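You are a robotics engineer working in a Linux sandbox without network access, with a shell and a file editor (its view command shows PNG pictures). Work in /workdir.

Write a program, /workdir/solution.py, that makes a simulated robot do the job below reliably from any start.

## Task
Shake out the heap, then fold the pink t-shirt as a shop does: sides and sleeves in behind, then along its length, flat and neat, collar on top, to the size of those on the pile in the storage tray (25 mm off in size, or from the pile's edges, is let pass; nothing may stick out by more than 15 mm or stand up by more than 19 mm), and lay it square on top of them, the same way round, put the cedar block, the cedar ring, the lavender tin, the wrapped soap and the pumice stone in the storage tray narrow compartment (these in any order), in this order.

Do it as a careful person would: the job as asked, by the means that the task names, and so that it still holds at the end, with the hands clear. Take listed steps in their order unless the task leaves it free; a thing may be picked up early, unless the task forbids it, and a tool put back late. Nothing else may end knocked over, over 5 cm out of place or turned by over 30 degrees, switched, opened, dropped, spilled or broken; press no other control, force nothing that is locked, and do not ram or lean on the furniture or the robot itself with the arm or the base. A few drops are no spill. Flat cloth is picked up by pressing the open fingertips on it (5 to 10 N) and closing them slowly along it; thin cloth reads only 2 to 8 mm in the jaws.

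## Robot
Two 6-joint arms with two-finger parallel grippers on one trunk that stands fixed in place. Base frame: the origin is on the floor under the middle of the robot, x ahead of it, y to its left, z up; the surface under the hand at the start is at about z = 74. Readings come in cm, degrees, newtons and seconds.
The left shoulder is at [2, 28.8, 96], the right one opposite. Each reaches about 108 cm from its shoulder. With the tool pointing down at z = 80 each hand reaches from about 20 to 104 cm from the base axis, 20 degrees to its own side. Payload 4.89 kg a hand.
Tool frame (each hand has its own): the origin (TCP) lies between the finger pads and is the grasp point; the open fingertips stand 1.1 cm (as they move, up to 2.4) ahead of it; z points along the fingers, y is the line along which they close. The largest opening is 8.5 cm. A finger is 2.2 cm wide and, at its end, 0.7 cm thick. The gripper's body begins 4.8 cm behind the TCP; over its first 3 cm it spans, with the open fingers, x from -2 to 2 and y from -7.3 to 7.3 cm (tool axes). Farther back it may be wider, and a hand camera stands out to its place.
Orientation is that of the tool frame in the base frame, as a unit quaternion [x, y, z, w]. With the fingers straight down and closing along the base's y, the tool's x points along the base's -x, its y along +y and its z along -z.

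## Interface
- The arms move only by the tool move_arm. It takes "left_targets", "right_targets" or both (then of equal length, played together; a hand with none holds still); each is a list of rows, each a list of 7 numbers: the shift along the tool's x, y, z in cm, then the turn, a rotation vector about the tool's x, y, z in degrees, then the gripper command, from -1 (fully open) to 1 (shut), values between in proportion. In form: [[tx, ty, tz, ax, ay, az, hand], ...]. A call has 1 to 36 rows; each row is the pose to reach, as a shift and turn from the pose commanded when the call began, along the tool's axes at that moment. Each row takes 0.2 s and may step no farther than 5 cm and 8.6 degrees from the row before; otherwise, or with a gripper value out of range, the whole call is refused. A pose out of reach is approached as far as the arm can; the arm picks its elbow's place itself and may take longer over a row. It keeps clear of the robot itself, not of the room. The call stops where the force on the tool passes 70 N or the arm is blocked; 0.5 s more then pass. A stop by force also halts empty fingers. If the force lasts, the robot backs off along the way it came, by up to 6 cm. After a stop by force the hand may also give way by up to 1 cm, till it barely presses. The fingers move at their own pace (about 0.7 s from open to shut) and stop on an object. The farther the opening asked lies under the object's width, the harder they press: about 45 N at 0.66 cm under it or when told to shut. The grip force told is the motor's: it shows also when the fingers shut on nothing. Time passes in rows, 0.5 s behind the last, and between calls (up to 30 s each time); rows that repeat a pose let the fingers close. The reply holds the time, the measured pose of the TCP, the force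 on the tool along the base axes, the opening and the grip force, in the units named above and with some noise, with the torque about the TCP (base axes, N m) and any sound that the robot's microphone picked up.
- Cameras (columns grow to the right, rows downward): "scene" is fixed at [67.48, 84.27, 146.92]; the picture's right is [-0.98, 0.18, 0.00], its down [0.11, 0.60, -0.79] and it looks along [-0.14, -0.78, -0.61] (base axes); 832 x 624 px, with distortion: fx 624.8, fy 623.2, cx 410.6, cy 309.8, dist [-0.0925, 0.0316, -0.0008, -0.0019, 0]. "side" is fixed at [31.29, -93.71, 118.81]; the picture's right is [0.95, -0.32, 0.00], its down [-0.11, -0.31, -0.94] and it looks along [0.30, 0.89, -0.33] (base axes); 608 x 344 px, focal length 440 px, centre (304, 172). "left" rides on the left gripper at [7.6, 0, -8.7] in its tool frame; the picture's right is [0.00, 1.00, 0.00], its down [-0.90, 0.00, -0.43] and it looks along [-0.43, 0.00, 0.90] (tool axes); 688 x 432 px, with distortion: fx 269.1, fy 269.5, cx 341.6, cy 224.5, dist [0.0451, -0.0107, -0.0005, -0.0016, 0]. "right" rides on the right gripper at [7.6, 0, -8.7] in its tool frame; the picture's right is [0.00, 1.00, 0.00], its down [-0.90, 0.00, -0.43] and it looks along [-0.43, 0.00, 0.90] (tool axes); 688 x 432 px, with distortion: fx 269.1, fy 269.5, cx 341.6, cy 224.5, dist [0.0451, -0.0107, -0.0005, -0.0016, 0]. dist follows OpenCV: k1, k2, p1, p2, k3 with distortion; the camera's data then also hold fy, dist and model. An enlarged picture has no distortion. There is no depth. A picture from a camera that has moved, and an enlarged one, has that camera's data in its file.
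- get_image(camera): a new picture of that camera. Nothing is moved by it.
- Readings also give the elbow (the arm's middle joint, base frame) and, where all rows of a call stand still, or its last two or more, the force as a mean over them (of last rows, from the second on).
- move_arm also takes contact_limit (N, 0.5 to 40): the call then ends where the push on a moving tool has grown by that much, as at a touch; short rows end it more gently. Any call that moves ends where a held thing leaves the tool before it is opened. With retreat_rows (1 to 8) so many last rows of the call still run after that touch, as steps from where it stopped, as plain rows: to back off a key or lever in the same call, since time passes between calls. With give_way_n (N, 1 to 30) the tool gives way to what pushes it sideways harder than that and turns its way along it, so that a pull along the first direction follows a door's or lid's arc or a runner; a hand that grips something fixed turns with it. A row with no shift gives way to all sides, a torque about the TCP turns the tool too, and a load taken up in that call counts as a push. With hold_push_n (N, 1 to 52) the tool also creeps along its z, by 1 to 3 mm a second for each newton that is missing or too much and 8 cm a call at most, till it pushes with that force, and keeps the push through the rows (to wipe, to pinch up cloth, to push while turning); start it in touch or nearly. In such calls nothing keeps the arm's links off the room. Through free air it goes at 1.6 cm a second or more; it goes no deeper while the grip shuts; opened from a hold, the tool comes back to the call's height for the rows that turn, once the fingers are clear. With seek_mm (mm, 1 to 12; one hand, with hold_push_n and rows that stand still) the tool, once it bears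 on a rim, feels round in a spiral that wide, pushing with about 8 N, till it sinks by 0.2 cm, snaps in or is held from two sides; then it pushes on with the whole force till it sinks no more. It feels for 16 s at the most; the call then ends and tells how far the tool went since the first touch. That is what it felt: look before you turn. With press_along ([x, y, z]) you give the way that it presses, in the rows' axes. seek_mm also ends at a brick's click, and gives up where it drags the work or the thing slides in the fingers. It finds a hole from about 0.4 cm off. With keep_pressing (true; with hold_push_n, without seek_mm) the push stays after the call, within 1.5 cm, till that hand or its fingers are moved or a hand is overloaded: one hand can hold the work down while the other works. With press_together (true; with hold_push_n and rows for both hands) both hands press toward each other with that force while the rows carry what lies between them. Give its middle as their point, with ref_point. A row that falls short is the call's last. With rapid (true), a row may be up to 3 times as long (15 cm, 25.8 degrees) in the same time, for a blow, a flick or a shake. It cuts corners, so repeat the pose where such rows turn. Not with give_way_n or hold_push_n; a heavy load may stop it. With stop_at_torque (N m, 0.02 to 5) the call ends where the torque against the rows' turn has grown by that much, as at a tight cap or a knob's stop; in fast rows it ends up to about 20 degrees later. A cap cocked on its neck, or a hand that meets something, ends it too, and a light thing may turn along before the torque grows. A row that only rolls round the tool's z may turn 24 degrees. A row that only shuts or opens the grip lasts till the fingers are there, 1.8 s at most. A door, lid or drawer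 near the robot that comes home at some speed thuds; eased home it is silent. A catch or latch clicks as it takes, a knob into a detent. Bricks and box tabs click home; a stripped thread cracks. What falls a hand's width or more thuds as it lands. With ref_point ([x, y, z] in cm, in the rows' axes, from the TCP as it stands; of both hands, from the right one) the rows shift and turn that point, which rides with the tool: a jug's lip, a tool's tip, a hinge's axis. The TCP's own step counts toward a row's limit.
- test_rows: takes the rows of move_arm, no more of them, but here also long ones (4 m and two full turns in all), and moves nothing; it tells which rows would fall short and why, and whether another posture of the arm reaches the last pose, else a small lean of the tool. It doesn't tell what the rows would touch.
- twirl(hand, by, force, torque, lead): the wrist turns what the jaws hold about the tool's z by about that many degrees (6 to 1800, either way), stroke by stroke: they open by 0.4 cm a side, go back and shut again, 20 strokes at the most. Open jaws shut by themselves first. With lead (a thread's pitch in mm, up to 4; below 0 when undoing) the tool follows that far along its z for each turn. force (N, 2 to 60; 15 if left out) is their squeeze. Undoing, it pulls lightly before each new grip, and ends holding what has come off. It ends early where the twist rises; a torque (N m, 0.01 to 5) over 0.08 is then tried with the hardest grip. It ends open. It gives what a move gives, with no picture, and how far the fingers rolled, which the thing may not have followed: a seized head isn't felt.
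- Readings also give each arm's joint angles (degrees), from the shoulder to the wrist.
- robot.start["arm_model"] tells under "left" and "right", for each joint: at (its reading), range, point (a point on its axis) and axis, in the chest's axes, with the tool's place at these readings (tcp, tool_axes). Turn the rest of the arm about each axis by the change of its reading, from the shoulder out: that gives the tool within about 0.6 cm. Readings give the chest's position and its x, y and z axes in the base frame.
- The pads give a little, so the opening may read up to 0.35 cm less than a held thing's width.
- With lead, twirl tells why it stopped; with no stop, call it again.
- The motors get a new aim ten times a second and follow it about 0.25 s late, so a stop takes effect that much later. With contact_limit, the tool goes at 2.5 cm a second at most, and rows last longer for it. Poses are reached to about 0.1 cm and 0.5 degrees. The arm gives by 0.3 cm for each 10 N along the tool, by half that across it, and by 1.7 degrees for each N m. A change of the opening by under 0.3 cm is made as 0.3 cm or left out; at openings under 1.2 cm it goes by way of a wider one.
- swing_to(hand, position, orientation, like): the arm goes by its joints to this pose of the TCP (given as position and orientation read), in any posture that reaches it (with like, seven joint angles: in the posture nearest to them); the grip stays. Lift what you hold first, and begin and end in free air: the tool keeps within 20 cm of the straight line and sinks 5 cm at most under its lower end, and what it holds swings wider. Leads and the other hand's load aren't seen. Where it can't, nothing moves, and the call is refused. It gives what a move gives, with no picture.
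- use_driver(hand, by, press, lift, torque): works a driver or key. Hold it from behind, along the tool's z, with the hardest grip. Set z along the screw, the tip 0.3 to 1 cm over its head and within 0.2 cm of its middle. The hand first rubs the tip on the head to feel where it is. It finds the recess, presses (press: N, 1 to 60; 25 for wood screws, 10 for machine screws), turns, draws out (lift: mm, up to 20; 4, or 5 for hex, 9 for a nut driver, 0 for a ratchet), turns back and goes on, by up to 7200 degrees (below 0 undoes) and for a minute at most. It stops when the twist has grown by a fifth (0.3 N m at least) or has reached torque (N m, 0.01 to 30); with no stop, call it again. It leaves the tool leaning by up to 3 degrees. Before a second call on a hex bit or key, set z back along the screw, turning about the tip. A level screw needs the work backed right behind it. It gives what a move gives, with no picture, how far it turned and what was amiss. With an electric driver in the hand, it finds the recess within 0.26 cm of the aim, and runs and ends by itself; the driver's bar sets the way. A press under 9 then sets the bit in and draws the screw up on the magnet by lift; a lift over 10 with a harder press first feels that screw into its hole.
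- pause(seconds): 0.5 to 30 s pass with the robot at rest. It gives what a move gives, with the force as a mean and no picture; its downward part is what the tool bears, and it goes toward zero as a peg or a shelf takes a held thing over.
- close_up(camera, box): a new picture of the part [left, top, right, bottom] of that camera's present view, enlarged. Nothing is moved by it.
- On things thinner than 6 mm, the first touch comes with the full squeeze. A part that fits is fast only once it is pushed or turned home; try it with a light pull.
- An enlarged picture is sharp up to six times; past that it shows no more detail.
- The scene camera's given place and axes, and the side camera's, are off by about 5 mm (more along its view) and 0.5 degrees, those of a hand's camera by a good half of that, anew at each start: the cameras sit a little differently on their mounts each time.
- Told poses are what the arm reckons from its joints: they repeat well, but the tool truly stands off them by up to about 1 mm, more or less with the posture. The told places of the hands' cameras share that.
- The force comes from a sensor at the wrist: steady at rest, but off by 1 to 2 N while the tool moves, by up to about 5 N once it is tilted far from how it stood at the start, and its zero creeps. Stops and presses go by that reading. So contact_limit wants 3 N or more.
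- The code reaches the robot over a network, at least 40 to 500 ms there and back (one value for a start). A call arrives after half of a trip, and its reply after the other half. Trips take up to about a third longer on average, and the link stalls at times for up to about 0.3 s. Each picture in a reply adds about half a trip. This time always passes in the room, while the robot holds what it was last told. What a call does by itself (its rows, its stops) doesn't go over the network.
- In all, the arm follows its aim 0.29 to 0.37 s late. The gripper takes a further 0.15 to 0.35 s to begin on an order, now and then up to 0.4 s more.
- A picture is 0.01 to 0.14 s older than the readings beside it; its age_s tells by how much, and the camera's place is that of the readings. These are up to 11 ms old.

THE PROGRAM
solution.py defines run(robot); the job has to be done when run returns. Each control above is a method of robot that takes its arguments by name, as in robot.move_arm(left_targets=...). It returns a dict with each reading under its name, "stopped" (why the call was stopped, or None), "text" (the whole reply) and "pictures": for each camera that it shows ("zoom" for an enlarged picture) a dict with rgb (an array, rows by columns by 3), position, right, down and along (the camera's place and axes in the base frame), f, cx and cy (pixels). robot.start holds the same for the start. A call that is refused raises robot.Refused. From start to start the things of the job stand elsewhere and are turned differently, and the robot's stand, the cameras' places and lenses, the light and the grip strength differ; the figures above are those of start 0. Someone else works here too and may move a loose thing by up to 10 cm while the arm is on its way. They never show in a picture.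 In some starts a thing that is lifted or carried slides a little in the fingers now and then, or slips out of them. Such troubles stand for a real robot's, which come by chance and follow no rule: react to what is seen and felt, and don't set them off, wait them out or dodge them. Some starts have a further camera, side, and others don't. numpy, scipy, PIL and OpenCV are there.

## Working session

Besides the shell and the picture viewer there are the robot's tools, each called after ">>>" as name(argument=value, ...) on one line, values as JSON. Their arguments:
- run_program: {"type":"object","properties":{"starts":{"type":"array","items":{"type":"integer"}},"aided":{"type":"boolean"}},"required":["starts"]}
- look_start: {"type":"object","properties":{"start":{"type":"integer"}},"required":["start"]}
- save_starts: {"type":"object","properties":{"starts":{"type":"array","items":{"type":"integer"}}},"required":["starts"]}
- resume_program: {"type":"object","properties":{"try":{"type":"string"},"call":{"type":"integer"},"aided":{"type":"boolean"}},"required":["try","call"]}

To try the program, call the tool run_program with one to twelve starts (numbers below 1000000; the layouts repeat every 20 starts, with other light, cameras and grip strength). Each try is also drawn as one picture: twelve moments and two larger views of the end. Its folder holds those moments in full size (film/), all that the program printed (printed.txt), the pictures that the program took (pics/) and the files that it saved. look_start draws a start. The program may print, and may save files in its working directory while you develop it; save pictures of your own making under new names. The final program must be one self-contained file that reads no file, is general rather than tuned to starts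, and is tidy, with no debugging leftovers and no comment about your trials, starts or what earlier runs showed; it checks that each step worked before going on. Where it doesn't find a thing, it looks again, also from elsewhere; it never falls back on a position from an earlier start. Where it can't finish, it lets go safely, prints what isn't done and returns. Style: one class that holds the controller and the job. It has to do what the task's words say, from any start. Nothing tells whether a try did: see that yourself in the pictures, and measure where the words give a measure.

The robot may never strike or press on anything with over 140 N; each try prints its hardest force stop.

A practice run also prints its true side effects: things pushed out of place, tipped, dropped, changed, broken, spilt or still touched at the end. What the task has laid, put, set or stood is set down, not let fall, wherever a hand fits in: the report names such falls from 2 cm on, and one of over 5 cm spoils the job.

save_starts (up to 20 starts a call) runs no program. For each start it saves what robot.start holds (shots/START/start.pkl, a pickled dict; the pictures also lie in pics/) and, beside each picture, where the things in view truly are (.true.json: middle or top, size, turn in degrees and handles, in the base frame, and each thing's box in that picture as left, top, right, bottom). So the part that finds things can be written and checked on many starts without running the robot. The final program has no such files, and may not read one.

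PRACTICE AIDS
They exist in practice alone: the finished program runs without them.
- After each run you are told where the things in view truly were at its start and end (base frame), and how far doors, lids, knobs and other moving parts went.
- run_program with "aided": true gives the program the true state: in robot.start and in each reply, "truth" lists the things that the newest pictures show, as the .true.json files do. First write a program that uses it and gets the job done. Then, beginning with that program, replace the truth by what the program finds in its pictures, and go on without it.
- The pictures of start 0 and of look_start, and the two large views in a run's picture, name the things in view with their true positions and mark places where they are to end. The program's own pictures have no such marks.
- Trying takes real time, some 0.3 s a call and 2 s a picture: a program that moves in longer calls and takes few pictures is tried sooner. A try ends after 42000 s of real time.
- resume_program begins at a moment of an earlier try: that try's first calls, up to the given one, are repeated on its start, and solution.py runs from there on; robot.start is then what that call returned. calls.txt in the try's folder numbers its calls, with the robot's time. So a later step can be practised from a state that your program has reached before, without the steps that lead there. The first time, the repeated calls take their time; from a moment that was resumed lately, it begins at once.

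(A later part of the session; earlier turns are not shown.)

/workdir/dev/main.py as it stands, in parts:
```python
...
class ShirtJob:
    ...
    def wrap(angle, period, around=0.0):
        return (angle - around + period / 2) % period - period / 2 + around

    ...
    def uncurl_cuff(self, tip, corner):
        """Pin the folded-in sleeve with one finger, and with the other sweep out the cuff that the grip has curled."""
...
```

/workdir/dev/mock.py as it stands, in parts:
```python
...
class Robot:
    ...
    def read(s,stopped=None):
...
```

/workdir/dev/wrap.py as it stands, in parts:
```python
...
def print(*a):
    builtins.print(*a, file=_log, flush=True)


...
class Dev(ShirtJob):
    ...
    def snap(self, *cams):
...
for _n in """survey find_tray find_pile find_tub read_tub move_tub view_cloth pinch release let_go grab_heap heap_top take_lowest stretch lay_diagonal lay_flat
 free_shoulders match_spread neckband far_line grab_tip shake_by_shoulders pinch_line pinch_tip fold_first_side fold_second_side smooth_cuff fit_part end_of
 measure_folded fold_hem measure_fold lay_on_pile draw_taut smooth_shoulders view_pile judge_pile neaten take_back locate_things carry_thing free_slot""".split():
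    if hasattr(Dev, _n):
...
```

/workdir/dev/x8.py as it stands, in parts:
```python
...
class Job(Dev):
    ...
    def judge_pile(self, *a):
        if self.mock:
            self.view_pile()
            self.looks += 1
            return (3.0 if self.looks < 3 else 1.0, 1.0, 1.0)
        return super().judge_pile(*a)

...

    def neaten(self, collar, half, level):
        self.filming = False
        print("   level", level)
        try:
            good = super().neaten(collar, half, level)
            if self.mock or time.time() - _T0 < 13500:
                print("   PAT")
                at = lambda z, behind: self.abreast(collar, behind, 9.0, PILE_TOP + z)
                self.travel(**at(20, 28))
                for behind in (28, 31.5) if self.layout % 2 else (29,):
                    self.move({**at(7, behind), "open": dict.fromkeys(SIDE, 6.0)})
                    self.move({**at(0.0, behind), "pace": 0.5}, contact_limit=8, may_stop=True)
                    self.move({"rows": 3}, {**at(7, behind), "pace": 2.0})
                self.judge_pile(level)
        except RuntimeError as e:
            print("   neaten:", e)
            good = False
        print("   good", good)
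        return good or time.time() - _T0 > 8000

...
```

```bash
cd /workdir; sed -n 930,1395p dev/main.py
```

```text
            side = None if collar is None else self.far_line(mask, points, whole, collar, 20.5)
            if side and turns < 4 and 52 < np.linalg.norm(side[0] - side[1]) < 66:
                turns += 1
                self.pinch_line(*side)
                self.lay_flat()
            elif shoulders := self.free_shoulders(mask, points):
                self.shake_by_shoulders(shoulders)
                self.lay_flat(left_yaw=0.0)
            elif mask.sum() / 16 < 800:
                turns = 0
                self.unravel(self.take_lowest(self.grab_heap(points[mask].mean(0)), bunched=True), 2)
            else:
                turns = 0
                self.unravel(self.grab_tip(mask, points), 1 if mask.sum() / 16 > 1300 else 3)
        raise RuntimeError("the shirt does not come to lie flat")

    def unravel(self, hand, times):
        """Take the lowest tip so many times, to get to two tips that lie opposite, and lay the shirt out by them."""
        for _ in range(times):
            hand = self.take_lowest(hand)
        self.lay_diagonal()

    # ---------------------------------------------------------------- folding

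    def fold_first_side(self, hem, shoulder):
        """Let the shirt hang from its far fold line, and lay it down toward the robot: face down, the flap on top."""
        end, slack = self.near + 9.5, np.linalg.norm(hem - shoulder)

        def at(x, height, lean=0.0, span=slack + 3.2):
            return self.apart(end + x, span, height, lean, y=max(self.middle - 1, self.tray_edge + 36.6))

        self.pinch_line(hem, shoulder)
        self.move({**{hand: self.raised(hand, 22) for hand in SIDE}, "pace": 6.0},
                  {**at(46, 56, 0, slack), "pace": 6.0}, {**at(50, 53), "pace": 2.5}, {"rows": 2})
        self.move({**at(45, 47), "pace": 3.0}, at(38, 35), at(8, 7.5, 20), {**at(3, 3, 20), "pace": 2.0},
                  {**at(0, 1.2, 20), "pace": GENTLE}, at(0, 1.2, 20, slack))
        self.release(SIDE, 3.0)

    def fold_second_side(self, place, mask, points):
        """Carry the far hem corner and the far sleeve over onto the back, to leave a strip as wide as the pile."""
        stations, edges = self.long_edges(place, points[mask])
        slope, offset = np.polyfit(stations, edges[1], 1)
        if np.abs(edges[1] - offset - slope * stations).max() > 2:
            raise RuntimeError("the first side did not fold in cleanly")
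        fold = np.array([*self.to_world(place, (0, offset - self.size[1])), place[2] + np.degrees(slope)])
        out, local = self.heading(fold[2] - 90), self.to_local(fold, points[mask])
        hem = local[np.abs(local[:, 1] + 3) < 1, 0].min()
        corner = local[np.abs(local[:, 0] - hem - 2.6) < 0.5, 1].min()
        tip = self.to_world(fold, (hem + SLEEVE[2][0], self.size[1] / 2 - SLEEVE[2][1]))
        by_sleeve, miss = self.fit_part(mask, points, SLEEVE, -1, SLEEVE[2], (*tip, fold[2]), 6, 20)
        if miss > 0.7 or abs(by_sleeve[2] - fold[2]) > 19 or not 4 < -corner < 15:
            raise RuntimeError("the second side does not lie flat")
        rims = {"left": self.to_world(by_sleeve, (53.3, -33.8)), "right": self.to_world(fold, (hem + 2.4, corner))}
        yaws = {hand: INWARD[hand] + self.bearing(out) for hand in SIDE}
        depth = self.pinch_edge(lambda inside, lean: {
            hand: self.pose(hand, rims[hand] - out * inside, TABLE + 0.1, yaws[hand], -out * lean, level=True)
            for hand in SIDE}, 4.6, TWO_LAYERS)

        def at(part, rise, lean, pull=0.7):
            """Poses at this part of each hand's own way from the fold line, and this part of it in height."""
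            poses = {}
            for hand, rim in rims.items():
                flap = (rim - fold[:2]) @ out - depth
                spot = rim - out * (depth + flap * (1 - part) + LOOP * min(part, 0)) + (0, pull * SIDE[hand])
                poses[hand] = self.pose(hand, spot, TABLE + 1.5 + flap * rise, yaws[hand], out * lean)
            return poses

        self.move({**at(0.7, 0.4, 0), "pace": 2.5}, {**at(0.0, 0.7, 15), "pace": 2.5},
                  {**at(-0.7, 0.3, 30), "pace": 2.5}, {**at(-1.0, 0.0, 35), "pace": GENTLE}, at(-1.0, 0.0, 35, 0.0))
        self.release(SIDE, 3.0)
        cuff = self.to_world(by_sleeve, np.multiply(SLEEVE[2:], (1, -1)))
        self.uncurl_cuff(*(cuff - np.outer(2 * (cuff - fold[:2]) @ out - LOOP, out)))

    def uncurl_cuff(self, tip, corner):
        """Pin the folded-in sleeve with one finger, and with the other sweep out the cuff that the grip has curled."""
        yaw, tilt = self.bearing(corner - tip), 9.0
        way = self.heading(yaw - 90)

        def at(opening, height):
            spot = 0.6 * tip + 0.4 * corner + (opening / 2 - 6.5) * way
            z = TABLE + height + opening / 2 * np.radians(tilt) - self.drawn_in(opening)
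            return {"left": self.pose("left", spot, z, self.wrap(yaw, 180, -90), tilt * way, level=True),
                    "open": {"left": opening}}

        self.move({**at(1.4, 9), "pace": SWIFT}, at(1.4, 3), {**at(1.4, 0.9), "pace": 1.0})
        self.move({"rows": 3}, *(at(opening, 0.9) for opening in np.linspace(2.1, 8.2, 10)), {}, hold_push_n=5)
        self.move({"left": self.raised("left", 5), "pace": 2.5}, {"left": self.raised("left", 14)})

    def abreast(self, place, along, half, z, lean=0.0, level=False):
        """Poses side by side, this far along from a place, with the jaws along it and the fingers leaning that way."""
        centre, across = self.to_world(place, (along, 0)), self.heading(place[2] - 90)
        x, y = centre + across * half
        aside = np.clip(0.9 * (-y - 20) + 1.5 * (38 - x) + 0.25 * max(lean * across[1] * -1, 0), 0, 28)
        apart = {"left": (-aside - 12 * across[0], -aside / 3), "right": (0, 0)}  # keeps the arms off each other
        return {hand: self.pose(hand, centre + across * half * SIDE[hand], z, place[2] - 90,
                                lean * self.heading(place[2]) + apart[hand], level) for hand in SIDE}

    def end_of(self, place, cloth, end):
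        """The place of the middle of a folded shirt's hem (end -1) or shoulder line (1), and half a grip's span."""
        local = self.to_local(place, cloth) * (end, 1)
        across = local[np.abs(local[:, 0].max() - 9 - local[:, 0]) < 1.5, 1]
        middle, half = (across.min() + across.max()) / 2, min(np.ptp(across) / 2 - 3.2, 12.0)
        left, right = (end * local[np.abs(local[:, 1] - middle - side) < 0.5, 0].max() for side in (half, -half))
        skew = np.clip(np.degrees((right - left) / (2 * half)), -6, 6) if end < 0 else 0.0
        return np.array([*self.to_world(place, ((left + right) / 2, middle)), place[2] + skew]), half

    def measure_folded(self, guess, length):
        """Look at the folded shirt; gives its place, its size, its mask and its grid."""
        mask, points, _ = self.view_cloth()
        place, size = self.measure_fold(guess, points[mask])
        _, edges = self.long_edges(place, points[mask])
        if np.abs(edges[1] - edges[-1] - self.size[1]).max() > 6 or abs(size[0] - length) > 6:
            raise RuntimeError("the shirt did not fold to the pile's size")
        return place, size, mask, points

    def fold_hem(self, strip, size, mask, points):
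        """Draw the strip to where both hands reach its collar end, and carry its hem over onto the shoulders."""
        hem, half = self.end_of(strip, points[mask], -1)
        top, _ = self.end_of(strip, points[mask], 1)
        top[:2] = self.to_world(top, (size[0] / 2 - self.to_local(strip, top)[0], 0))
        nape = self.to_world(top, (NAPE[0] - COLLAR[2][0], 0))
        before = self.to_world(self.fit_collar(mask, points, nape, strip[2])[0], NAPE)
        gap = self.to_local(self.tray, self.to_world(hem, [(0, half), (0, -half)]))[:, 1].min() - TRAY_SIZE[1] / 2
        depth = self.pinch_edge(lambda inside, lean: self.abreast(hem, inside, half, TABLE + 0.2, lean, True),
                                5.0, 0.45, outside=min(0.7, gap - 2.3))
        flap = size[0] - self.size[0] - depth
        drag = max(top[1] - max(self.near + 9.0, self.tray_edge + self.size[0] + 3.5), 0.0)
        crease = np.array([*self.to_world(hem, (depth + flap - drag, 0)), strip[2]])
        half += 0.4
        self.move({**self.abreast(crease, drag - flap + 2.5, half, TABLE + 9), "pace": 2.5},
                  {**self.abreast(crease, 2.5 - flap, half, TABLE + 9), "pace": 3.0},
                  {**self.abreast(crease, -0.6 * flap, half, TABLE + 0.7 * flap), "pace": 3.0},
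                  {**self.abreast(crease, -0.1 * flap, half, TABLE + 0.85 * flap), "pace": 3.0},
                  {**self.abreast(crease, 0.35 * flap, half, TABLE + 0.65 * flap), "pace": 3.0}, {"rows": 2})
        mask, points = self.cloth_in([self.photo("right")])
        after = before - drag * self.heading(strip[2])
        if mask is not None:
            collar, miss = self.fit_collar(mask, points, after, strip[2])
            after = self.to_world(collar, NAPE) if miss < 0.45 else after
        top[:2] += after - before
        end = max(flap - self.size[0] - 2.5 * LOOP, -8.2 - depth / 2)  # the next grip has to reach the hem
        lean = np.interp(top[1] - self.near, (9, 14), (-25, -15))
        self.move({**self.abreast(top, end - 7, half, TABLE + 8, lean + 5), "pace": 3.0},
                  {**self.abreast(top, end - 2, half, TABLE + 3.5, lean), "pace": 2.0},
                  {**self.abreast(top, end, half, TABLE + 2.0, lean), "pace": GENTLE})
        self.release(SIDE, 3.0)

    def fold(self, hem, shoulder):
        """Fold the flat shirt, sides first; gives its place, its size, its mask and its grid."""
        place = np.array([self.near + 21, self.middle, 90.0])
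        self.fold_first_side(hem, shoulder)
        self.fold_second_side(place, *self.view_cloth()[:2])
        self.fold_hem(*self.measure_folded(place, COLLAR[2][0] + 1))
        return self.measure_folded(place, self.size[0])

    # ---------------------------------------------------------------- the pile

    def lay_on_pile(self, bundle, size, mask, points):
        """Pick the folded shirt up by its shoulders and hem, and lay it on the pile face up, its fold first."""
        edge, half = self.end_of(bundle, points[mask], 1)
        self.travel(**self.abreast(edge, -5, half, TABLE + 18))
        depth = self.pinch_edge(lambda inside, lean: self.abreast(edge, -inside, half, TABLE + 0.4, -lean, True),
                                OPEN, 0.8, outside=0.3)
        hang = self.to_local(bundle, edge)[0] - depth + size[0] / 2
        start = np.array([*self.to_world(edge, (-depth - 0.8 * hang, 0)), edge[2]])
        end = np.array([*self.to_world(self.pile, (1.2 - size[0] / 2, 0)), self.wrap(self.pile[2] + 180, 360, edge[2])])
        high, half = PILE_TOP + hang + 4, half + 0.3
        legs = [{**self.abreast(start, 0.6 * hang, half, TABLE + 0.4 * hang), "pace": 2.5},
                {**self.abreast(start, 0, half, high), "pace": 3.5}]
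        for part in np.sin(np.linspace(0, np.pi / 2, 19)[1:]) ** 2:
            legs.append({**self.abreast(start + (end - start) * part, 0, half, high), "pace": 2 * SWIFT})
        self.move(*legs, {"rows": 3})
        legs = [{**self.abreast(end, 0, half, PILE_TOP + hang + 1), "pace": 2.0}]
        for part in np.linspace(0, 1, 15)[1:]:
            z = PILE_TOP + hang + 1 - (hang - 1) * part
            legs.append(self.abreast(end, -hang * part, half, z, 25 * part))
        self.move(*legs)
        self.release(SIDE, 4.0)

    def draw_shoulders(self, shorts):
        """Press shut fingertips on the shoulders and draw each toward its place, to take up curl and slack."""
        line = np.array([*self.to_world(self.pile, (self.size[0] / 2 - SHOULDER_DROP, 0)), self.pile[2] + 180])

        def at(part, z):
            behind = {hand: short + 2.2 - part * np.clip(short - 0.4, 0, 3) for hand, short in shorts.items()}
            return {hand: self.abreast(line, behind[hand], 10.0, PILE_TOP + z)[hand] for hand in SIDE}

        self.move({**at(0, 20), "open": dict.fromkeys(SIDE, SHUT), "pace": SWIFT}, at(0, 4),
                  {**at(0, 0.9), "pace": 1.0})
        self.move({"rows": 4}, {**at(1, 0.9), "rows": 7}, {}, hold_push_n=4)
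        self.move({**{hand: self.raised(hand, 6) for hand in SIDE}, "pace": 2.0})

    def view_pile(self):
        """The uppermost shirt in the tray: its points in the pile's own axes, and their heights."""
        aside = self.pose("left", (48, self.middle - 15), max(TABLE + 25, self.now("left")[2]), self.now("left")[3])
        self.move({"left": aside, "right": self.raised("right", 6), "pace": SWIFT})
        pictures = []
        for side in (3.5, -3.5):
            self.travel(right=self.camera_over("right", self.pile[:2] + (side, side + 1), 58, back=9.5))
            pictures.append(self.photo("right"))
        return self.read_pile(pictures)

    def read_pile(self, pictures):
        local = self.grid((-26, 26), (-22, 22))
        points = self.to_world(self.pile, local)
        heights, scores = self.relief(pictures, points, np.arange(TABLE, PILE_TOP + 9, 0.25), 6)
        tops = [self.top_shirt(picture, points, PILE_TOP + 1) for picture in pictures]
        if any(top is None for top in tops):
            raise RuntimeError("no shirt is seen in the tray")
        heights = TABLE + cv2.medianBlur((4 * (heights - TABLE) * (scores > 0.5)).astype("u1"), 7) / 4
        return local[tops[0] & tops[1]], heights[tops[0] & tops[1]]

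    def judge_pile(self, level):
        """How far the laid shirt's shoulders fall short of the pile's, its worst other edge, and its highest hump."""
        def reach(axis, end, stations):
            return np.array([(end * cloth[np.abs(cloth[:, 1 - axis] - station) < 0.5, axis]).max(initial=0.0)
                             for station in stations])

        cloth, heights = self.view_pile()
        length, width = self.size / 2
        inner = (np.abs(cloth) < (length - 3, width - 2)).all(1)
        if inner.sum() < 8 * self.size.prod() or np.median(heights[inner]) < level + 0.9:
            raise RuntimeError("the shirt has not come to lie on the pile")
        edges = [reach(0, -1, (-9, 0, 9)) - length, *(reach(1, end, (-13, -4, 5)) - width for end in (1, -1))]
        hump = np.percentile(heights[inner], 99) - np.median(heights[inner])
        cloth = cloth[heights > level + 0.7]
        shorts = {hand: length - SHOULDER_DROP - reach(0, 1, side * np.array([9.5, 11.0])).max()
                  for hand, side in SIDE.items()}
        return shorts, np.abs(edges).max(), hump

    def neaten(self, level):
        """Draw the shoulders of the shirt on the pile into place; tells whether the shirt can be left so."""
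        shorts, askew, hump = self.judge_pile(level)
        for enough in (1.2, 2.0, 2.5):
            if enough < max(shorts.values()) < 8 and askew < 3.5:
                self.draw_shoulders(shorts)
                shorts, askew, hump = self.judge_pile(level)
        return max(*shorts.values(), askew, hump) < 3.5

    def take_back(self, level):
        """If the shirt lies on the pile, lift it off and lay it out on the table again."""
        cloth, heights = self.view_pile()
        inner = (np.abs(cloth) < self.pile_size / 2 - 4).all(1) & (heights > level + 0.9)
        if inner.sum() > 1000:
            best = np.linalg.norm(cloth[inner] - cloth[inner].mean(0), axis=1).argmin()
            spot, z = self.to_world(self.pile, cloth[inner][best]), PILE_TOP + (heights[inner][best] - level) / 2
            self.travel(left=self.rest("left"))
            self.pinch({"right": self.touch("right", spot, INWARD["right"], z)}, 6.0)
            self.move({"right": self.raised("right", 30)})
            self.unravel(self.take_lowest("right", bunched=True), 2)

    def do_shirt(self):
        """Shake out, fold and lay the shirt, starting afresh from however it lies after a step that went wrong."""
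        level = None  # of the bare pile, from when the shirt is carried there
        for _ in range(8):
            try:
                if level is not None:
                    self.take_back(level)
                    level = None
                folded = self.fold(*self.shake_out())
                self.find_pile()
                level = np.median(self.view_pile()[1])
                self.lay_on_pile(*folded)
                if self.neaten(level):
                    self.undone.remove("the t-shirt")
                    return
                print("folding the shirt: it does not lie neatly on the pile")
            except (RuntimeError, ValueError) as trouble:
                print("folding the shirt:", trouble)
                self.let_go()
            if self.readings["clock"] > PATIENCE:
                break
        raise RuntimeError("the shirt could not be folded and laid on the pile")

    # ---------------------------------------------------------------- the small things

    @property
    def compartment(self):
        return np.array([*self.to_world(self.tray, (0, COMPARTMENT_OFFSET)), self.tray[2]])

    def beyond(self, name, place, points):
        """How far points lie outside a thing that stands at a place."""
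        _, length, width, _ = THINGS[name]
        local = np.abs(self.to_local(place, points))
        if length == width:
            return np.linalg.norm(local, axis=-1) - length / 2
        return (local - (length / 2, width / 2)).max(-1)

    def spot_thing(self, name, picture, centre, reach):
        """The best match for a thing within reach of centre: its score, its place, and the level that it stands on."""
        look, length, width, height = THINGS[name]
        cell = 0.12
        points = self.grid(centre[0] + np.array([-reach, reach]), centre[1] + np.array([-reach, reach]), cell)
        tones = self.tones([picture], points, BOARD_TOP + height)
        inside = self.within(self.compartment, COMPARTMENT_SIZE, points, -0.4)
        possible = (points[..., 0] > self.near + 1) & (points[..., 0] < self.far - 1)
        if look == "cream":
            possible &= inside | ~self.within(self.tray, TRAY_SIZE, points, 1.0)
            possible &= self.tub is None or ~self.within(self.tub, TUB_SIZE, points, 3.0)
        likeness = self.likeness(tones, look, inside) * possible
        window = self.grid((-40, 41), (-40, 41), 1) * cell

        def match(yaw):
            beyond = self.beyond(name, np.array([0, 0, yaw]), window)
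            top = np.clip(0.5 - beyond / cell, 0, 1) * (beyond > -RING_WALL if "ring" in name else 1)
            rest = np.clip(0.5 - (beyond - 0.8) / cell, 0, 1) - top
            scores = cv2.filter2D(likeness, -1, top / top.sum() - rest / rest.sum(), borderType=cv2.BORDER_CONSTANT)
            return scores.max(), *points[np.unravel_index(scores.argmax(), scores.shape)], yaw

        best = match(self.tray[2])
        if length != width:
            best = max(map(match, max(map(match, range(0, 180, 12)))[3] + np.arange(-7.5, 8, 1.5)))
        place = np.array(best[1:])
        around = np.abs(self.beyond(name, place, points) - 1.0) < 0.5
        if self.coloured(tones, "slate")[around].mean() > 0.3:
            return best[0], place, BOARD_TOP
        return best[0], place, TRAY_FLOOR if self.within(self.tray, TRAY_SIZE, place[:2]) else TABLE

    def locate_things(self, set_down):
        """Look into the compartment, at the board and, if need be, round about; gives the places of the things.

        A thing that the hand has felt come to rest in the compartment is there, unless it is plainly seen elsewhere."""
        board = self.to_world(self.tray, (TRAY_SIZE[0] / 2 + 12, 4))
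        best = {name: (PLAIN, set_down[name]) if name in set_down else (LIKE, None) for name in THINGS}
        for count, centre in enumerate((self.compartment[:2], board, board + [0, 20], board - [0, 18], self.tray[:2])):
            self.travel(right=self.camera_over("right", centre, 38, back=9.5))
            picture = self.photo("right")
            for name in THINGS:
                best[name] = max(best[name], self.spot_thing(name, picture, centre, 23)[:2], key=lambda match: match[0])
            seen = {name: match for name, match in best.items() if match[1] is not None}
            places = {name: place for name, (score, place) in seen.items() if not any(
                better > score and np.linalg.norm(other[:2] - place[:2]) < 1.5 for better, other in seen.values())}
            if count and len(places) == len(THINGS):
                break
        return {**set_down, **places}

    def stowed(self, name, place):
        corners = self.to_world(place, self.corners(np.array(THINGS[name][1:3])))
        return self.within(self.compartment, COMPARTMENT_SIZE, corners, 0.8).all()

    def free_slot(self, name, others, way):
        """The first spot this way along the compartment with room for the fingers, else the roomiest; and its room."""
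        length, width = THINGS[name][1:3]
        slots = way * np.arange(length - COMPARTMENT_SIZE[0], COMPARTMENT_SIZE[0] - length, 0.2) / 2
        room = (COMPARTMENT_SIZE[0] - length) / 2 - np.abs(slots)
        for other, place in others.items():
            corners = self.to_local(self.compartment, self.to_world(place, self.corners(np.array(THINGS[other][1:3]))))
            low, high = corners.min(0), corners.max(0)
            if max(low[1], -high[1]) < width / 2 + 0.5:
                room = np.minimum(room, np.maximum(low[0] - slots, slots - high[0]) - length / 2)
        best = np.minimum(room, FINGER_ROOM).argmax()
        return self.to_world(self.compartment, (slots[best], 0)), room[best]

    def choose_grip(self, name, place, others, room, failures):
        """The grip that keeps the fingers clearest: its yaw, its span, and its yaw in the compartment."""
        _, length, width, _ = THINGS[name]
        lengthwise, crosswise = self.tray[2] + 90, self.tray[2]
        if length == width:
            grips = [(yaw, length, lengthwise if room > 1.4 else crosswise) for yaw in (90, 70, 110, 45, 20, 0, -25)]
        else:
            grips = [(place[2] + 90, length, lengthwise)] * int(room > 1.4) + [(place[2], width, crosswise)]

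        def clearance(grip):
            finger = self.grid((-1.1, 1.2), (grip[1] / 2 + 0.9, grip[1] / 2 + 2.2), 0.55).reshape(-1, 2)
            fingers = self.to_world(np.array([*place[:2], grip[0]]), np.vstack([finger, -finger]))
            walls = [np.abs((np.abs(self.to_local(box, fingers)) - np.divide(size, 2)).max(-1)) - 0.3
                     for box, size in ((self.tray, TRAY_SIZE), (self.compartment, COMPARTMENT_SIZE))]
            return min(1.0, np.min(walls + [self.beyond(other, at, fingers) for other, at in others.items()]))

        grips.sort(key=clearance, reverse=True)
        yaw, span, final_yaw = grips[failures // 2 % len(grips)]
        return clearance((yaw, span)), self.wrap(yaw, 180, 45), span, final_yaw

    def carry_thing(self, name, others, rough, failures):
        """Look at a thing closely, take it, and set it down lengthwise in the compartment; gives its place there."""
        self.travel(right=self.camera_over("right", rough[:2], 24, back=9.5))
        score, place, foot = self.spot_thing(name, self.photo("right"), rough, 12)
        if score < LIKE:
            raise RuntimeError("it is no longer where it was seen")
        goal, room = self.free_slot(name, others, -1 if failures % 3 == 2 else 1)
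        _, yaw, span, final_yaw = self.choose_grip(name, place, others, room, failures)
        entry, clear = self.to_world(self.compartment, (COMPARTMENT_SIZE[0] / 2 + 7, 0)), TRAY_RIM + 1.6

        def at(xy, height, angle=final_yaw):
            return {"right": self.pose("right", xy, height + 0.5 - self.drawn_in(span), angle, level=True)}

        def carry(start, end):
            self.move({**at(start[0], clear, start[1]), "pace": GENTLE}, {**at(entry, clear), "pace": 3.5},
                      {**at(end[0], clear, end[1]), "pace": 3.5}, {})
            if self.readings["right_grip_force"] < 5:
                raise RuntimeError("it has slipped out of the fingers")

        def lower(xy, height, angle):
            self.move({**at(xy, height + 1.0, angle), "pace": 0.5}, {**at(xy, height - 0.1, angle), "pace": 0.15},
                      contact_limit=5, may_stop=True)
            return self.now("right")[2] - at(xy, height)["right"][2] < 1.55

        self.move({**at(place, foot + 5, yaw), "open": {"right": span + 1.8}, "pace": SWIFT}, {})
        score, latest, _ = self.spot_thing(name, self.photo("right"), place, 8)
        if score > LIKE and np.linalg.norm(latest[:2] - place[:2]) > 1.5:
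            raise RuntimeError("it has been moved")
        self.move({**at(place, foot, yaw), "pace": 0.5}, contact_limit=8)
        self.move({"open": {"right": span - 0.45}}, {"rows": 2})
        if not span - 0.41 < self.width("right") < span + 0.9 or self.readings["right_grip_force"] < 5:
            raise RuntimeError("the fingers did not get hold of it")
        carry((place, yaw), (goal, final_yaw))
        if not lower(goal, TRAY_FLOOR, final_yaw):
            carry((goal, final_yaw), (place, yaw))
            lower(place, foot, yaw)
            raise RuntimeError("something is in its way in the compartment")
        self.move({"open": {"right": span + 0.7}}, {**at(goal, clear + 3), "pace": GENTLE})
        return np.array([*goal, self.tray[2]])

    def do_things(self):
        """Carry one thing after another, the freest first, until all are seen to lie in the compartment."""
        self.travel(left=self.rest("left"))
        if not any(self.read_tray(*view) for view in self.tray_views()):
            print("the tray's rim is partly hidden: going by where it was last seen")
        failures, set_down = dict.fromkeys(THINGS, 0), {}
        for _ in range(20):
            places = self.locate_things(set_down)
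            outside = [name for name in places if not self.stowed(name, places[name])]
            self.undone = [f"the {name}" for name in THINGS if name in outside or name not in places]
            if not outside:
                break

            def others(name):
                return {other: place for other, place in places.items() if other != name}

            def difficulty(name):
                return failures[name] - self.choose_grip(name, places[name], others(name), FINGER_ROOM, 0)[0]

            name = min(outside, key=difficulty)
            try:
                set_down.pop(name, None)
                set_down[name] = self.carry_thing(name, others(name), places[name], failures[name])
            except RuntimeError as trouble:
                print(f"putting the {name} away:", trouble)
                failures[name] += 1
                self.move({"open": {"right": min(self.opening["right"] + 1.2, OPEN)}},
                          {"right": self.raised("right", 8), "pace": GENTLE}, may_stop=True)

    # ---------------------------------------------------------------- the job

    def do_job(self):
        self.survey()
        self.clear_tub()
        self.do_shirt()
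        self.do_things()

    def withdraw(self):
        if self.tray is not None:
            self.travel(**{hand: self.rest(hand) for hand in SIDE})

    def run(self):
        for part in (self.do_job, self.return_tub, self.withdraw):
            try:
                part()
            except (RuntimeError, ValueError, self.robot.Refused) as trouble:
                print("stopped:", trouble)
                self.let_go()
        print("not done: " + ", ".join(self.undone) if self.undone else "the job is done")


def run(robot):
    ShirtJob(robot).run()
```

```bash
cd /workdir; python3 - <<'E'
s=open('dev/x8.py').read()
s=s.replace("return (3.0 if self.looks < 3 else 1.0, 1.0, 1.0)","return (dict(left=3.0, right=4.5) if self.looks < 2 else dict(left=0.3, right=2.6) if self.looks < 3 else dict(left=1.0, right=1.0), 1.0, 1.0)")
a=s.index("    def neaten(self, collar"); b=s.index("    def take_back")
s=s[:a]+'''    def uncurl_cuff(self, *a):
        self.snap("scene")
        if not self.mock:
            self.filming = False
        super().uncurl_cuff(*a)
        self.snap("scene")

    def neaten(self, level):
        self.filming = False
        print("   level", level)
        try:
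            good = super().neaten(level)
        except RuntimeError as e:
            print("   neaten:", e)
            good = False
        print("   good", good)
        return good or time.time() - _T0 > 8000

'''+s[b:]
open('dev/x9.py','w').write(s)
w=open('dev/wrap.py').read()
w=w.replace("smooth_cuff","uncurl_cuff").replace("draw_taut smooth_shoulders","draw_shoulders")
open('dev/wrap.py','w').write(w)
E
cat dev/main.py dev/wrap.py dev/x9.py > solution.py; sed -n 1,200p dev/mock.py | head -150; awk 'length>120' dev/main.py | head
```

```text
import sys,pickle,os,numpy as np,cv2
from scipy.spatial.transform import Rotation as Rot
from scipy.spatial import Delaunay
from scipy.sparse import csr_matrix,csgraph
sys.path.insert(0,'/workdir/dev')
from kin import ik,gap
from truth import truth
from vis import project
HALF=[(23.5,0),(23.8,39.7),(28.8,38.3),(36,50.3),(28.4,57.3),(21,61.4),(9.3,65.1),(7.5,66.7),(4,65.4),(0,65.1)]
TABLE=[(23,55),(18,60),(28,50),(28,60),(28,50),(23,55),(28,60),(23,45),(28,50),(28,60),(23,55),(23,60),(28,50),(23,50),(23,65),(28,65),(23,65),(23,55),(28,60),(23,45)]
class Cloth:
    def __init__(s,c,rng):
        O=np.array(HALF+[(-x,y) for x,y in HALF[-2::-1]],float); P=[]
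        for a,b in zip(O,np.roll(O,-1,0)):
            n=max(1,round(np.linalg.norm(b-a)/3)); P+=[a+(b-a)*i/n for i in range(n)]
        Of=O.astype('f4')
        P+=[(x+1.5*(j%2),y) for j,y in enumerate(np.arange(0,75,2.6)) for x in np.arange(-45,45,3) if cv2.pointPolygonTest(Of,(float(x+1.5*(j%2)),float(y)),True)>1.6]
        s.uv=U=np.array(P,float); T=Delaunay(U).simplices
        s.T=T=np.array([t for t in T if cv2.pointPolygonTest(Of,tuple(map(float,U[t].mean(0))),True)>.2])
        E={}
        for t in T:
            for i in range(3): E.setdefault(tuple(sorted((t[i],t[(i+1)%3]))),[]).append(t[(i+2)%3])
        e=np.array(list(E)); bnd=np.array([v for v in E.values() if len(v)==2]); s.E=np.vstack([e,bnd]); s.k=np.r_[np.ones(len(e)),np.full(len(bnd),.02)]
        s.L=np.linalg.norm(U[s.E[:,0]]-U[s.E[:,1]],axis=1); n=len(U); m=len(s.E)
        s.A=csr_matrix((np.r_[np.ones(m),-np.ones(m)],(np.r_[np.arange(m),np.arange(m)],s.E.T.ravel())),(m,n)); s.At=s.A.T.tocsr()
        D=np.linalg.norm(U[:,None]-U[None],axis=2); s.G=csgraph.shortest_path(csr_matrix(np.where(D<8,D,0)))
        s.own=[np.argmin(np.linalg.norm(U-q,axis=1)) for q in[(-24,0),(24,0),(-HALF[3][0],HALF[3][1]),HALF[3],HALF[-1]]]
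        X=U-U.mean(0)
        for i in range(7):
            a=rng.uniform(0,6.3); d=np.array([np.cos(a),np.sin(a)]); t=X@d; k=np.quantile(t,.65); X=X-2*np.maximum(t-k,0)[:,None]*d
        s.x=np.c_[X-X.mean(0)+c[:2],74.3+rng.uniform(0,2,n)]; s.v=np.zeros((n,3)); s.pin={}; s.lay=rng.uniform(0,.05,n)
    def step(s,poses,dt,box):
        if not s.pin and np.abs(s.v).max()<1: return
        s.v[:,2]-=981*dt; s.v*=1-2.0*dt; y=s.x+s.v*dt
        tg=[(i,poses[h][0]+o@poses[h][1].T) for h,(i,o) in s.pin.items()]
        for i,t in tg:
            d=y-t[0]; r=np.linalg.norm(d,axis=1)+1e-9; y-=d*(np.maximum(r-s.G[i[0]]-1,0)/r)[:,None]
        on=(s.x[:,0]>box[0])&(s.x[:,1]<box[1])&(s.x[:,2]>73)
        for it in range(10):
            d=s.A@y; r=np.sqrt((d*d).sum(1))+1e-9; y-=s.At@(d*(s.k*(1-s.L/r)*.25)[:,None])
            for i,t in tg: y[i]=t
        pen=np.where(on,np.maximum(np.where((np.abs(y[:,:2]-s.pile)<[18,14]).all(1),78.6,74.3)-y[:,2],0),0); y[:,2]+=pen
        m=y[:,:2]-s.x[:,:2]; r=np.linalg.norm(m,axis=1)+1e-9; y[:,:2]-=m*np.minimum(1,.8*pen/r)[:,None]
        s.v=(y-s.x)/dt; s.x=y
def rect(c,size,yaw,z):
    a=np.radians(yaw); u=np.array([np.cos(a),np.sin(a)]); v=np.array([-u[1],u[0]])
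    return np.array([[*(np.array(c[:2])+u*i*size[0]/2+v*j*size[1]/2),z] for i,j in((1,1),(1,-1),(-1,-1),(-1,1))])
class Robot:
    class Refused(Exception): pass
    def __init__(s,i,seed=0,out='/tmp/mock'):
        s.mock=True
        s.d=pickle.load(open(f'/workdir/shots/{i}/start.pkl','rb')); s.T=truth(i); s.t=0; s.out=out; os.makedirs(out,exist_ok=True); s.n=0
        s.P={h:(np.array(s.d[h+'_position']),Rot.from_quat(s.d[h+'_orientation']).as_matrix()) for h in('left','right')}; s.g={'left':-1,'right':-1}
        c=np.array(s.T['pink t-shirt']['centre']); s.c=Cloth(c,np.random.default_rng(seed+i))
        s.x0,s.y1=TABLE[i]; s.c.pile=np.array(s.T['folded pink t-shirt77']['centre'][:2]); t=s.T.get('clothes tub',dict(centre=[s.x0+40,s.y1-20],yaw=0)); s.tub=np.array([*t['centre'][:2],t['yaw']],float); s.tubhold=None
        s.start=dict(s.d); s.start['mock']=True; s.start['truth']=s.truth(); s.warn=set(); s.frames=[]
    def truth(s):
        t=dict(s.T['pink t-shirt']); x=s.c.x; t.update(centre=x.mean(0).round(1).tolist(),own_corners=x[s.c.own[:4]].round(1).tolist(),neck=x[s.c.own[4]].round(1).tolist(),top_z=round(x[:,2].max(),1))
        return [t]+[v for k,v in s.T.items() if k!='pink t-shirt']
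    def read(s,stopped=None):
        r={'clock':s.t,'stopped':stopped,'text':'','pictures':{},'truth':s.truth()}
        F={h:np.zeros(3) for h in s.P}
        if len(s.c.pin)==2:
            d=s.P['left'][0]-s.P['right'][0]; n=np.linalg.norm(d); f=max(0,n-s.c.G[np.ix_(s.c.pin['left'][0],s.c.pin['right'][0])].min())*1.5
            F['left']=-d/n*f; F['right']=d/n*f
        for h,(p,R) in s.P.items():
            q=ik(h,p,R)[0]
            r.update({h+'_position':p.round(2).tolist(),h+'_orientation':Rot.from_matrix(R).as_quat().tolist(),h+'_wrist_force':F[h].round(1).tolist(),h+'_torque':[0,0,0],h+'_gripper_width':round(max((1-s.g[h])*4.25,.5*(h in s.c.pin or (h=='left' and bool(s.tubhold)))),2),h+'_grip_force':40*(s.g[h]>.9),h+'_joint angles':[0]*7 if q is None else [*q[:2],0,*q[2:]]})
        return r
    def move_arm(s,left_targets=None,right_targets=None,rapid=False,hold_push_n=None,contact_limit=None,**kw):
        tr={h:np.array(v,float) for h,v in(('left',left_targets),('right',right_targets)) if v is not None}; s.n+=1
        N={len(v) for v in tr.values()}; assert len(N)==1; N=N.pop(); assert 1<=N<=36
        P0=dict(s.P); k=3 if rapid else 1; seq={}
        for h,v in tr.items():
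            assert v.shape[1]==7 and np.isfinite(v).all() and abs(v[:,6]).max()<=1
            w=np.vstack([np.zeros(7),v]); Rs=Rot.from_rotvec(w[:,3:6],degrees=True)
            assert np.linalg.norm(np.diff(w[:,:3],axis=0),axis=1).max()<=5*k,'step'
            assert np.degrees((Rs[:-1].inv()*Rs[1:]).magnitude()).max()<=8.6*k,'turn'
            seq[h]=[(P0[h][0]+P0[h][1]@a[:3],P0[h][1]@r) for a,r in zip(w,Rs.as_matrix())]
            if hold_push_n: seq[h]=[(p+R[:,2]*max(0,p[2]+2.5*R[2,2]-74),R) for p,R in seq[h]]
        for i in range(N+2):
            j=min(i,N-1)
            for f in np.arange(1,21)/20:
                if i<N:
                    for h in tr: s.P[h]=(seq[h][j][0]*(1-f)+seq[h][j+1][0]*f,seq[h][j+1][1])
                s.c.step(s.P,.01,(s.x0,s.y1))
            for h in tr:
                g=tr[h][j,6]
                if g>.9>=s.g[h]:
                    o=(s.c.x-s.P[h][0])@s.P[h][1]; d=np.linalg.norm(o-[0,0,2],axis=1); idx=np.argsort(d)[:max(2,(d<2.0).sum())]
                    if not hold_push_n and h=='left' and 9<np.linalg.norm(s.P[h][0][:2]-s.tub[:2])<13.5 and s.P[h][0][2]<83:
                        s.tubhold=(s.P[h][0].copy(),s.P[h][1].copy(),s.tub.copy())
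                    elif d[idx[0]]<3.5 or (s.P[h][0][2]<90 and np.hypot(*o[idx[0],:2])<3.5 and not hold_push_n): s.c.pin[h]=(idx,o[idx]*[1,0,0]+[0,0,1.5])
                if g<.7:
                    s.c.pin.pop(h,None)
                    if h=='left': s.tubhold=None
                if s.tubhold and h=='left':
                    p0,R0,t0=s.tubhold; dR=s.P[h][1]@R0.T; a=np.arctan2(dR[1,0],dR[0,0]); v=t0[:2]-p0[:2]
                    s.tub=np.array([*(s.P[h][0][:2]+[v[0]*np.cos(a)-v[1]*np.sin(a),v[0]*np.sin(a)+v[1]*np.cos(a)]),t0[2]+np.degrees(a)])
                s.g[h]=g
            if contact_limit and len(s.c.pin)==2 and np.linalg.norm(s.read()['left_wrist_force'])>contact_limit: s.t+=i*.2+.5; return s.read('contact')
            S={h:ik(h,*s.P[h]) for h in s.P}
            w=[f'{h} {S[h][2]} at {s.P[h][0].round()}' for h in S if S[h][2]]
            if all(v[1] is not None for v in S.values()):
                g=gap(S['left'][1],S['right'][1])
                if g<3: w.append(f'arms gap {g:.1f}')
                for h in S:
                    if S[h][1][:,0].max()>s.x0+77: w.append(f'{h} wall')
            for x in w:
                key=(s.n,x[:9])
                if key not in s.warn: s.warn.add(key); print(f'   !! call {s.n} row {i}:',x)
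        s.t+=N*.2+.5+4*bool(hold_push_n)
        s.frames.append(s.render(dict(position=np.array([0,25,190.]),right=np.array([0,-1.,0]),down=np.array([-.866,0,-.5]),along=np.array([.5,0,-.866]),f=200,cx=160,cy=130),(240,320),True))
        return s.read()
    def face_up(s):
        X=s.c.x[s.c.T]; U=s.c.uv[s.c.T]; n=np.cross(X[:,1]-X[:,0],X[:,2]-X[:,0])[:,2]; a=U[:,1]-U[:,0]; b=U[:,2]-U[:,0]; m=a[:,0]*b[:,1]-a[:,1]*b[:,0]
        return (n*m).sum()>0
    def pause(s,seconds):
        for i in range(int(seconds*100)): s.c.step(s.P,.01,(s.x0,s.y1))
        s.t+=seconds; return s.read()
    def render(s,c,shape,arms=False):
        im=np.full((*shape,3),(190,185,205),'u1'); T=s.T
        def poly(Q,col,fine=8):
            Q=np.vstack([np.linspace(a,b,fine,endpoint=False) for a,b in zip(Q,np.roll(Q,-1,0))]); u,v=project(c,Q); k=u>-9e3
            if k.sum()>2: cv2.fillPoly(im,[(np.c_[u,v][k]*16).astype('i4')],col,shift=4)
        poly(rect((s.x0+40,s.y1-70),(80,140),0,74),(190,150,105),60)
        t=T['storage tray']; poly(rect(t['centre'],t['size'],t['yaw'],77),(200,195,188))
        t=T['folded pink t-shirt77']; poly(rect(t['centre'],t['size'],t['yaw'],78.4),(185,115,132))
        for z in np.arange(74,83.1,.5): poly(rect(s.tub,(23.2,29),s.tub[2],z),(205,200,190))
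        u,v=project(c,s.c.x); Q=np.c_[u,v][s.c.T]; X=s.c.x[s.c.T]; n=np.cross(X[:,1]-X[:,0],X[:,2]-X[:,0]); n/=np.linalg.norm(n,axis=1)[:,None]+1e-9
        for i in np.argsort(-np.linalg.norm(X.mean(1)-c['position'],axis=1)):
            if Q[i].min()>-9e3:
                k=(.7+.3*abs(n[i,2]))*(1 if n[i]@c['along']<0 else .88); cv2.fillConvexPoly(im,(Q[i]*16).astype('i4'),(200*k,130*k,148*k),shift=4)
        if arms:
            for h in s.P:
                p=ik(h,*s.P[h])[1]
                if p is not None: u,v=project(c,p); cv2.polylines(im,[np.c_[u,v].astype('i4')],False,(0,0,0),2)
            cv2.putText(im,f'{s.n} {s.t:.0f}s',(3,14),0,.5,(0,0,0),1)
        return im
    def cam(s,camera):
        c=dict(s.d['pictures'][camera])
        if camera in s.P:
            p,R=s.P[camera]; c.update(position=p+R@[7.6,0,-8.7],right=R[:,1],down=R@[-.9027,0,-.4303],along=R@[-.4303,0,.9027])
        return c
    def get_image(s,camera):
        c=s.cam(camera); c['rgb']=s.render(c,c['rgb'].shape[:2]); s.t+=.2
        if camera in s.P:
            cv2.fillPoly(c['rgb'],[np.array([[0,380],[150,330],[215,270],[240,272],[235,330],[190,432],[0,432]]),np.array([[688,380],[535,330],[470,270],[442,272],[447,330],[495,432],[688,432]])],(30,30,30))
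        cv2.imwrite(f'{s.out}/{s.n:03}_{camera}.png',c['rgb'][:,:,::-1]); return {'pictures':{camera:c},'stopped':None}
    def close_up(s,camera,box):
```

```bash
cd /workdir; nproc; for s in 0 1 2 7 14 15; do (timeout 560 python3 dev/mock.py $s > /tmp/m$s.out 2>&1 &) ; done; cat dev/t13.py | head -50; ls runs 2>/dev/null | head -30; ls
```

```text
2
from cases import *
from main import *
def pic(J,p): return dict(J.develop({a:b for a,b in load(p).items() if not isinstance(b,str)}),shut=False)
ims=[]
for d in sys.argv[1:]:
    J=job(d); P=[p for p in photos(d) if p[0]=='view_pile']
    P=[P[i:i+2] for i in range(0,len(P),3)][:5]
    level={'016_start75':77.9,'016_start79':78.8}.get(d[5:])
    for a,b in P:
        pics=[pic(J,a[1]),pic(J,b[1])]; cloth,h=J.read_pile(pics); J.view_pile=lambda:(cloth,h)
        if level is None: level=np.median(h); print(d,'level',level); continue
        try: r=J.judge_pile(level); r=np.round([*r[0].values(),*r[1:]],1)
        except RuntimeError as e: r=e
        print(d,a[3],r,'median %.1f max %.1f'%(np.median(h)-level,np.percentile(h,99.8)-level))
        local=J.grid((-26,26),(-22,22)); H=np.zeros(local.shape[:2]); idx=np.round((cloth-local[0,0])/.25).astype(int); H[idx[:,0],idx[:,1]]=np.maximum(h-level,.3)
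        im=cv2.applyColorMap(np.clip(H/6*255,0,255).astype('u1'),cv2.COLORMAP_TURBO)[...,::-1].copy()
        u,v,_=J.project(pics[0],J.to_world(J.pile,local),PILE_TOP+1); rgb=cv2.remap(pics[0]['rgb'],u,v,cv2.INTER_LINEAR)
        out=[]
        for i in (rgb,im):
            i=cv2.resize(i,None,fx=1.1,fy=1.1); c=((np.array([[-18.6,-14.3],[18.6,14.3]])-local[0,0])/.25*1.1).astype(int)[:,::-1]; cv2.rectangle(i,tuple(c[0].tolist()),tuple(c[1].tolist()),(255,255,255),1); out.append(i[::-1,::-1].copy())
        ims.append(label(np.hstack(out),d[-2:]+a[3]))
save('dev/o.png',tile(ims,4))
002_start0
003_start11
003_start13
003_start14
003_start15
003_start17
003_start18
003_start19
003_start2
003_start3
003_start4
003_start6
003_start7
004_start0
004_start10
004_start15
004_start3
004_start7
004_start8
005_start0
005_start1
005_start12
005_start19
005_start2
005_start5
006_start16
006_start27
006_start33
006_start4
006_start48
dev
pics
runs
shots
solution.py
start0
```

```bash
cd /workdir; sleep 240; for s in 0 1 2 7 14 15; do echo == $s; head -c 900 /tmp/m$s.out; grep -c . /tmp/mock$s/log.txt; done
```

```text
== 0
clock 415 real 121
time 415.3999999999993
454
== 1
   !! call 69 row 10: arms gap 2.5
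   !! call 70 row 0: arms gap 1.9
clock 420 real 120
time 420.1999999999995
433
== 2
   !! call 86 row 0: left reach+0.2 at [ 66. -42.  77.]
   !! call 92 row 0: left reach+0.9 at [ 69. -42.  77.]
clock 412 real 119
time 412.39999999999935
431
== 7
   !! call 86 row 0: left reach+0.2 at [ 61. -46.  77.]
   !! call 92 row 0: left reach+0.8 at [ 64. -46.  77.]
clock 417 real 121
time 416.5999999999995
430
== 14
   !! call 68 row 9: arms gap 2.1
   !! call 69 row 0: arms gap 0.2
clock 421 real 121
time 420.79999999999944
427
== 15
clock 415 real 119
time 415.1999999999993
464
```

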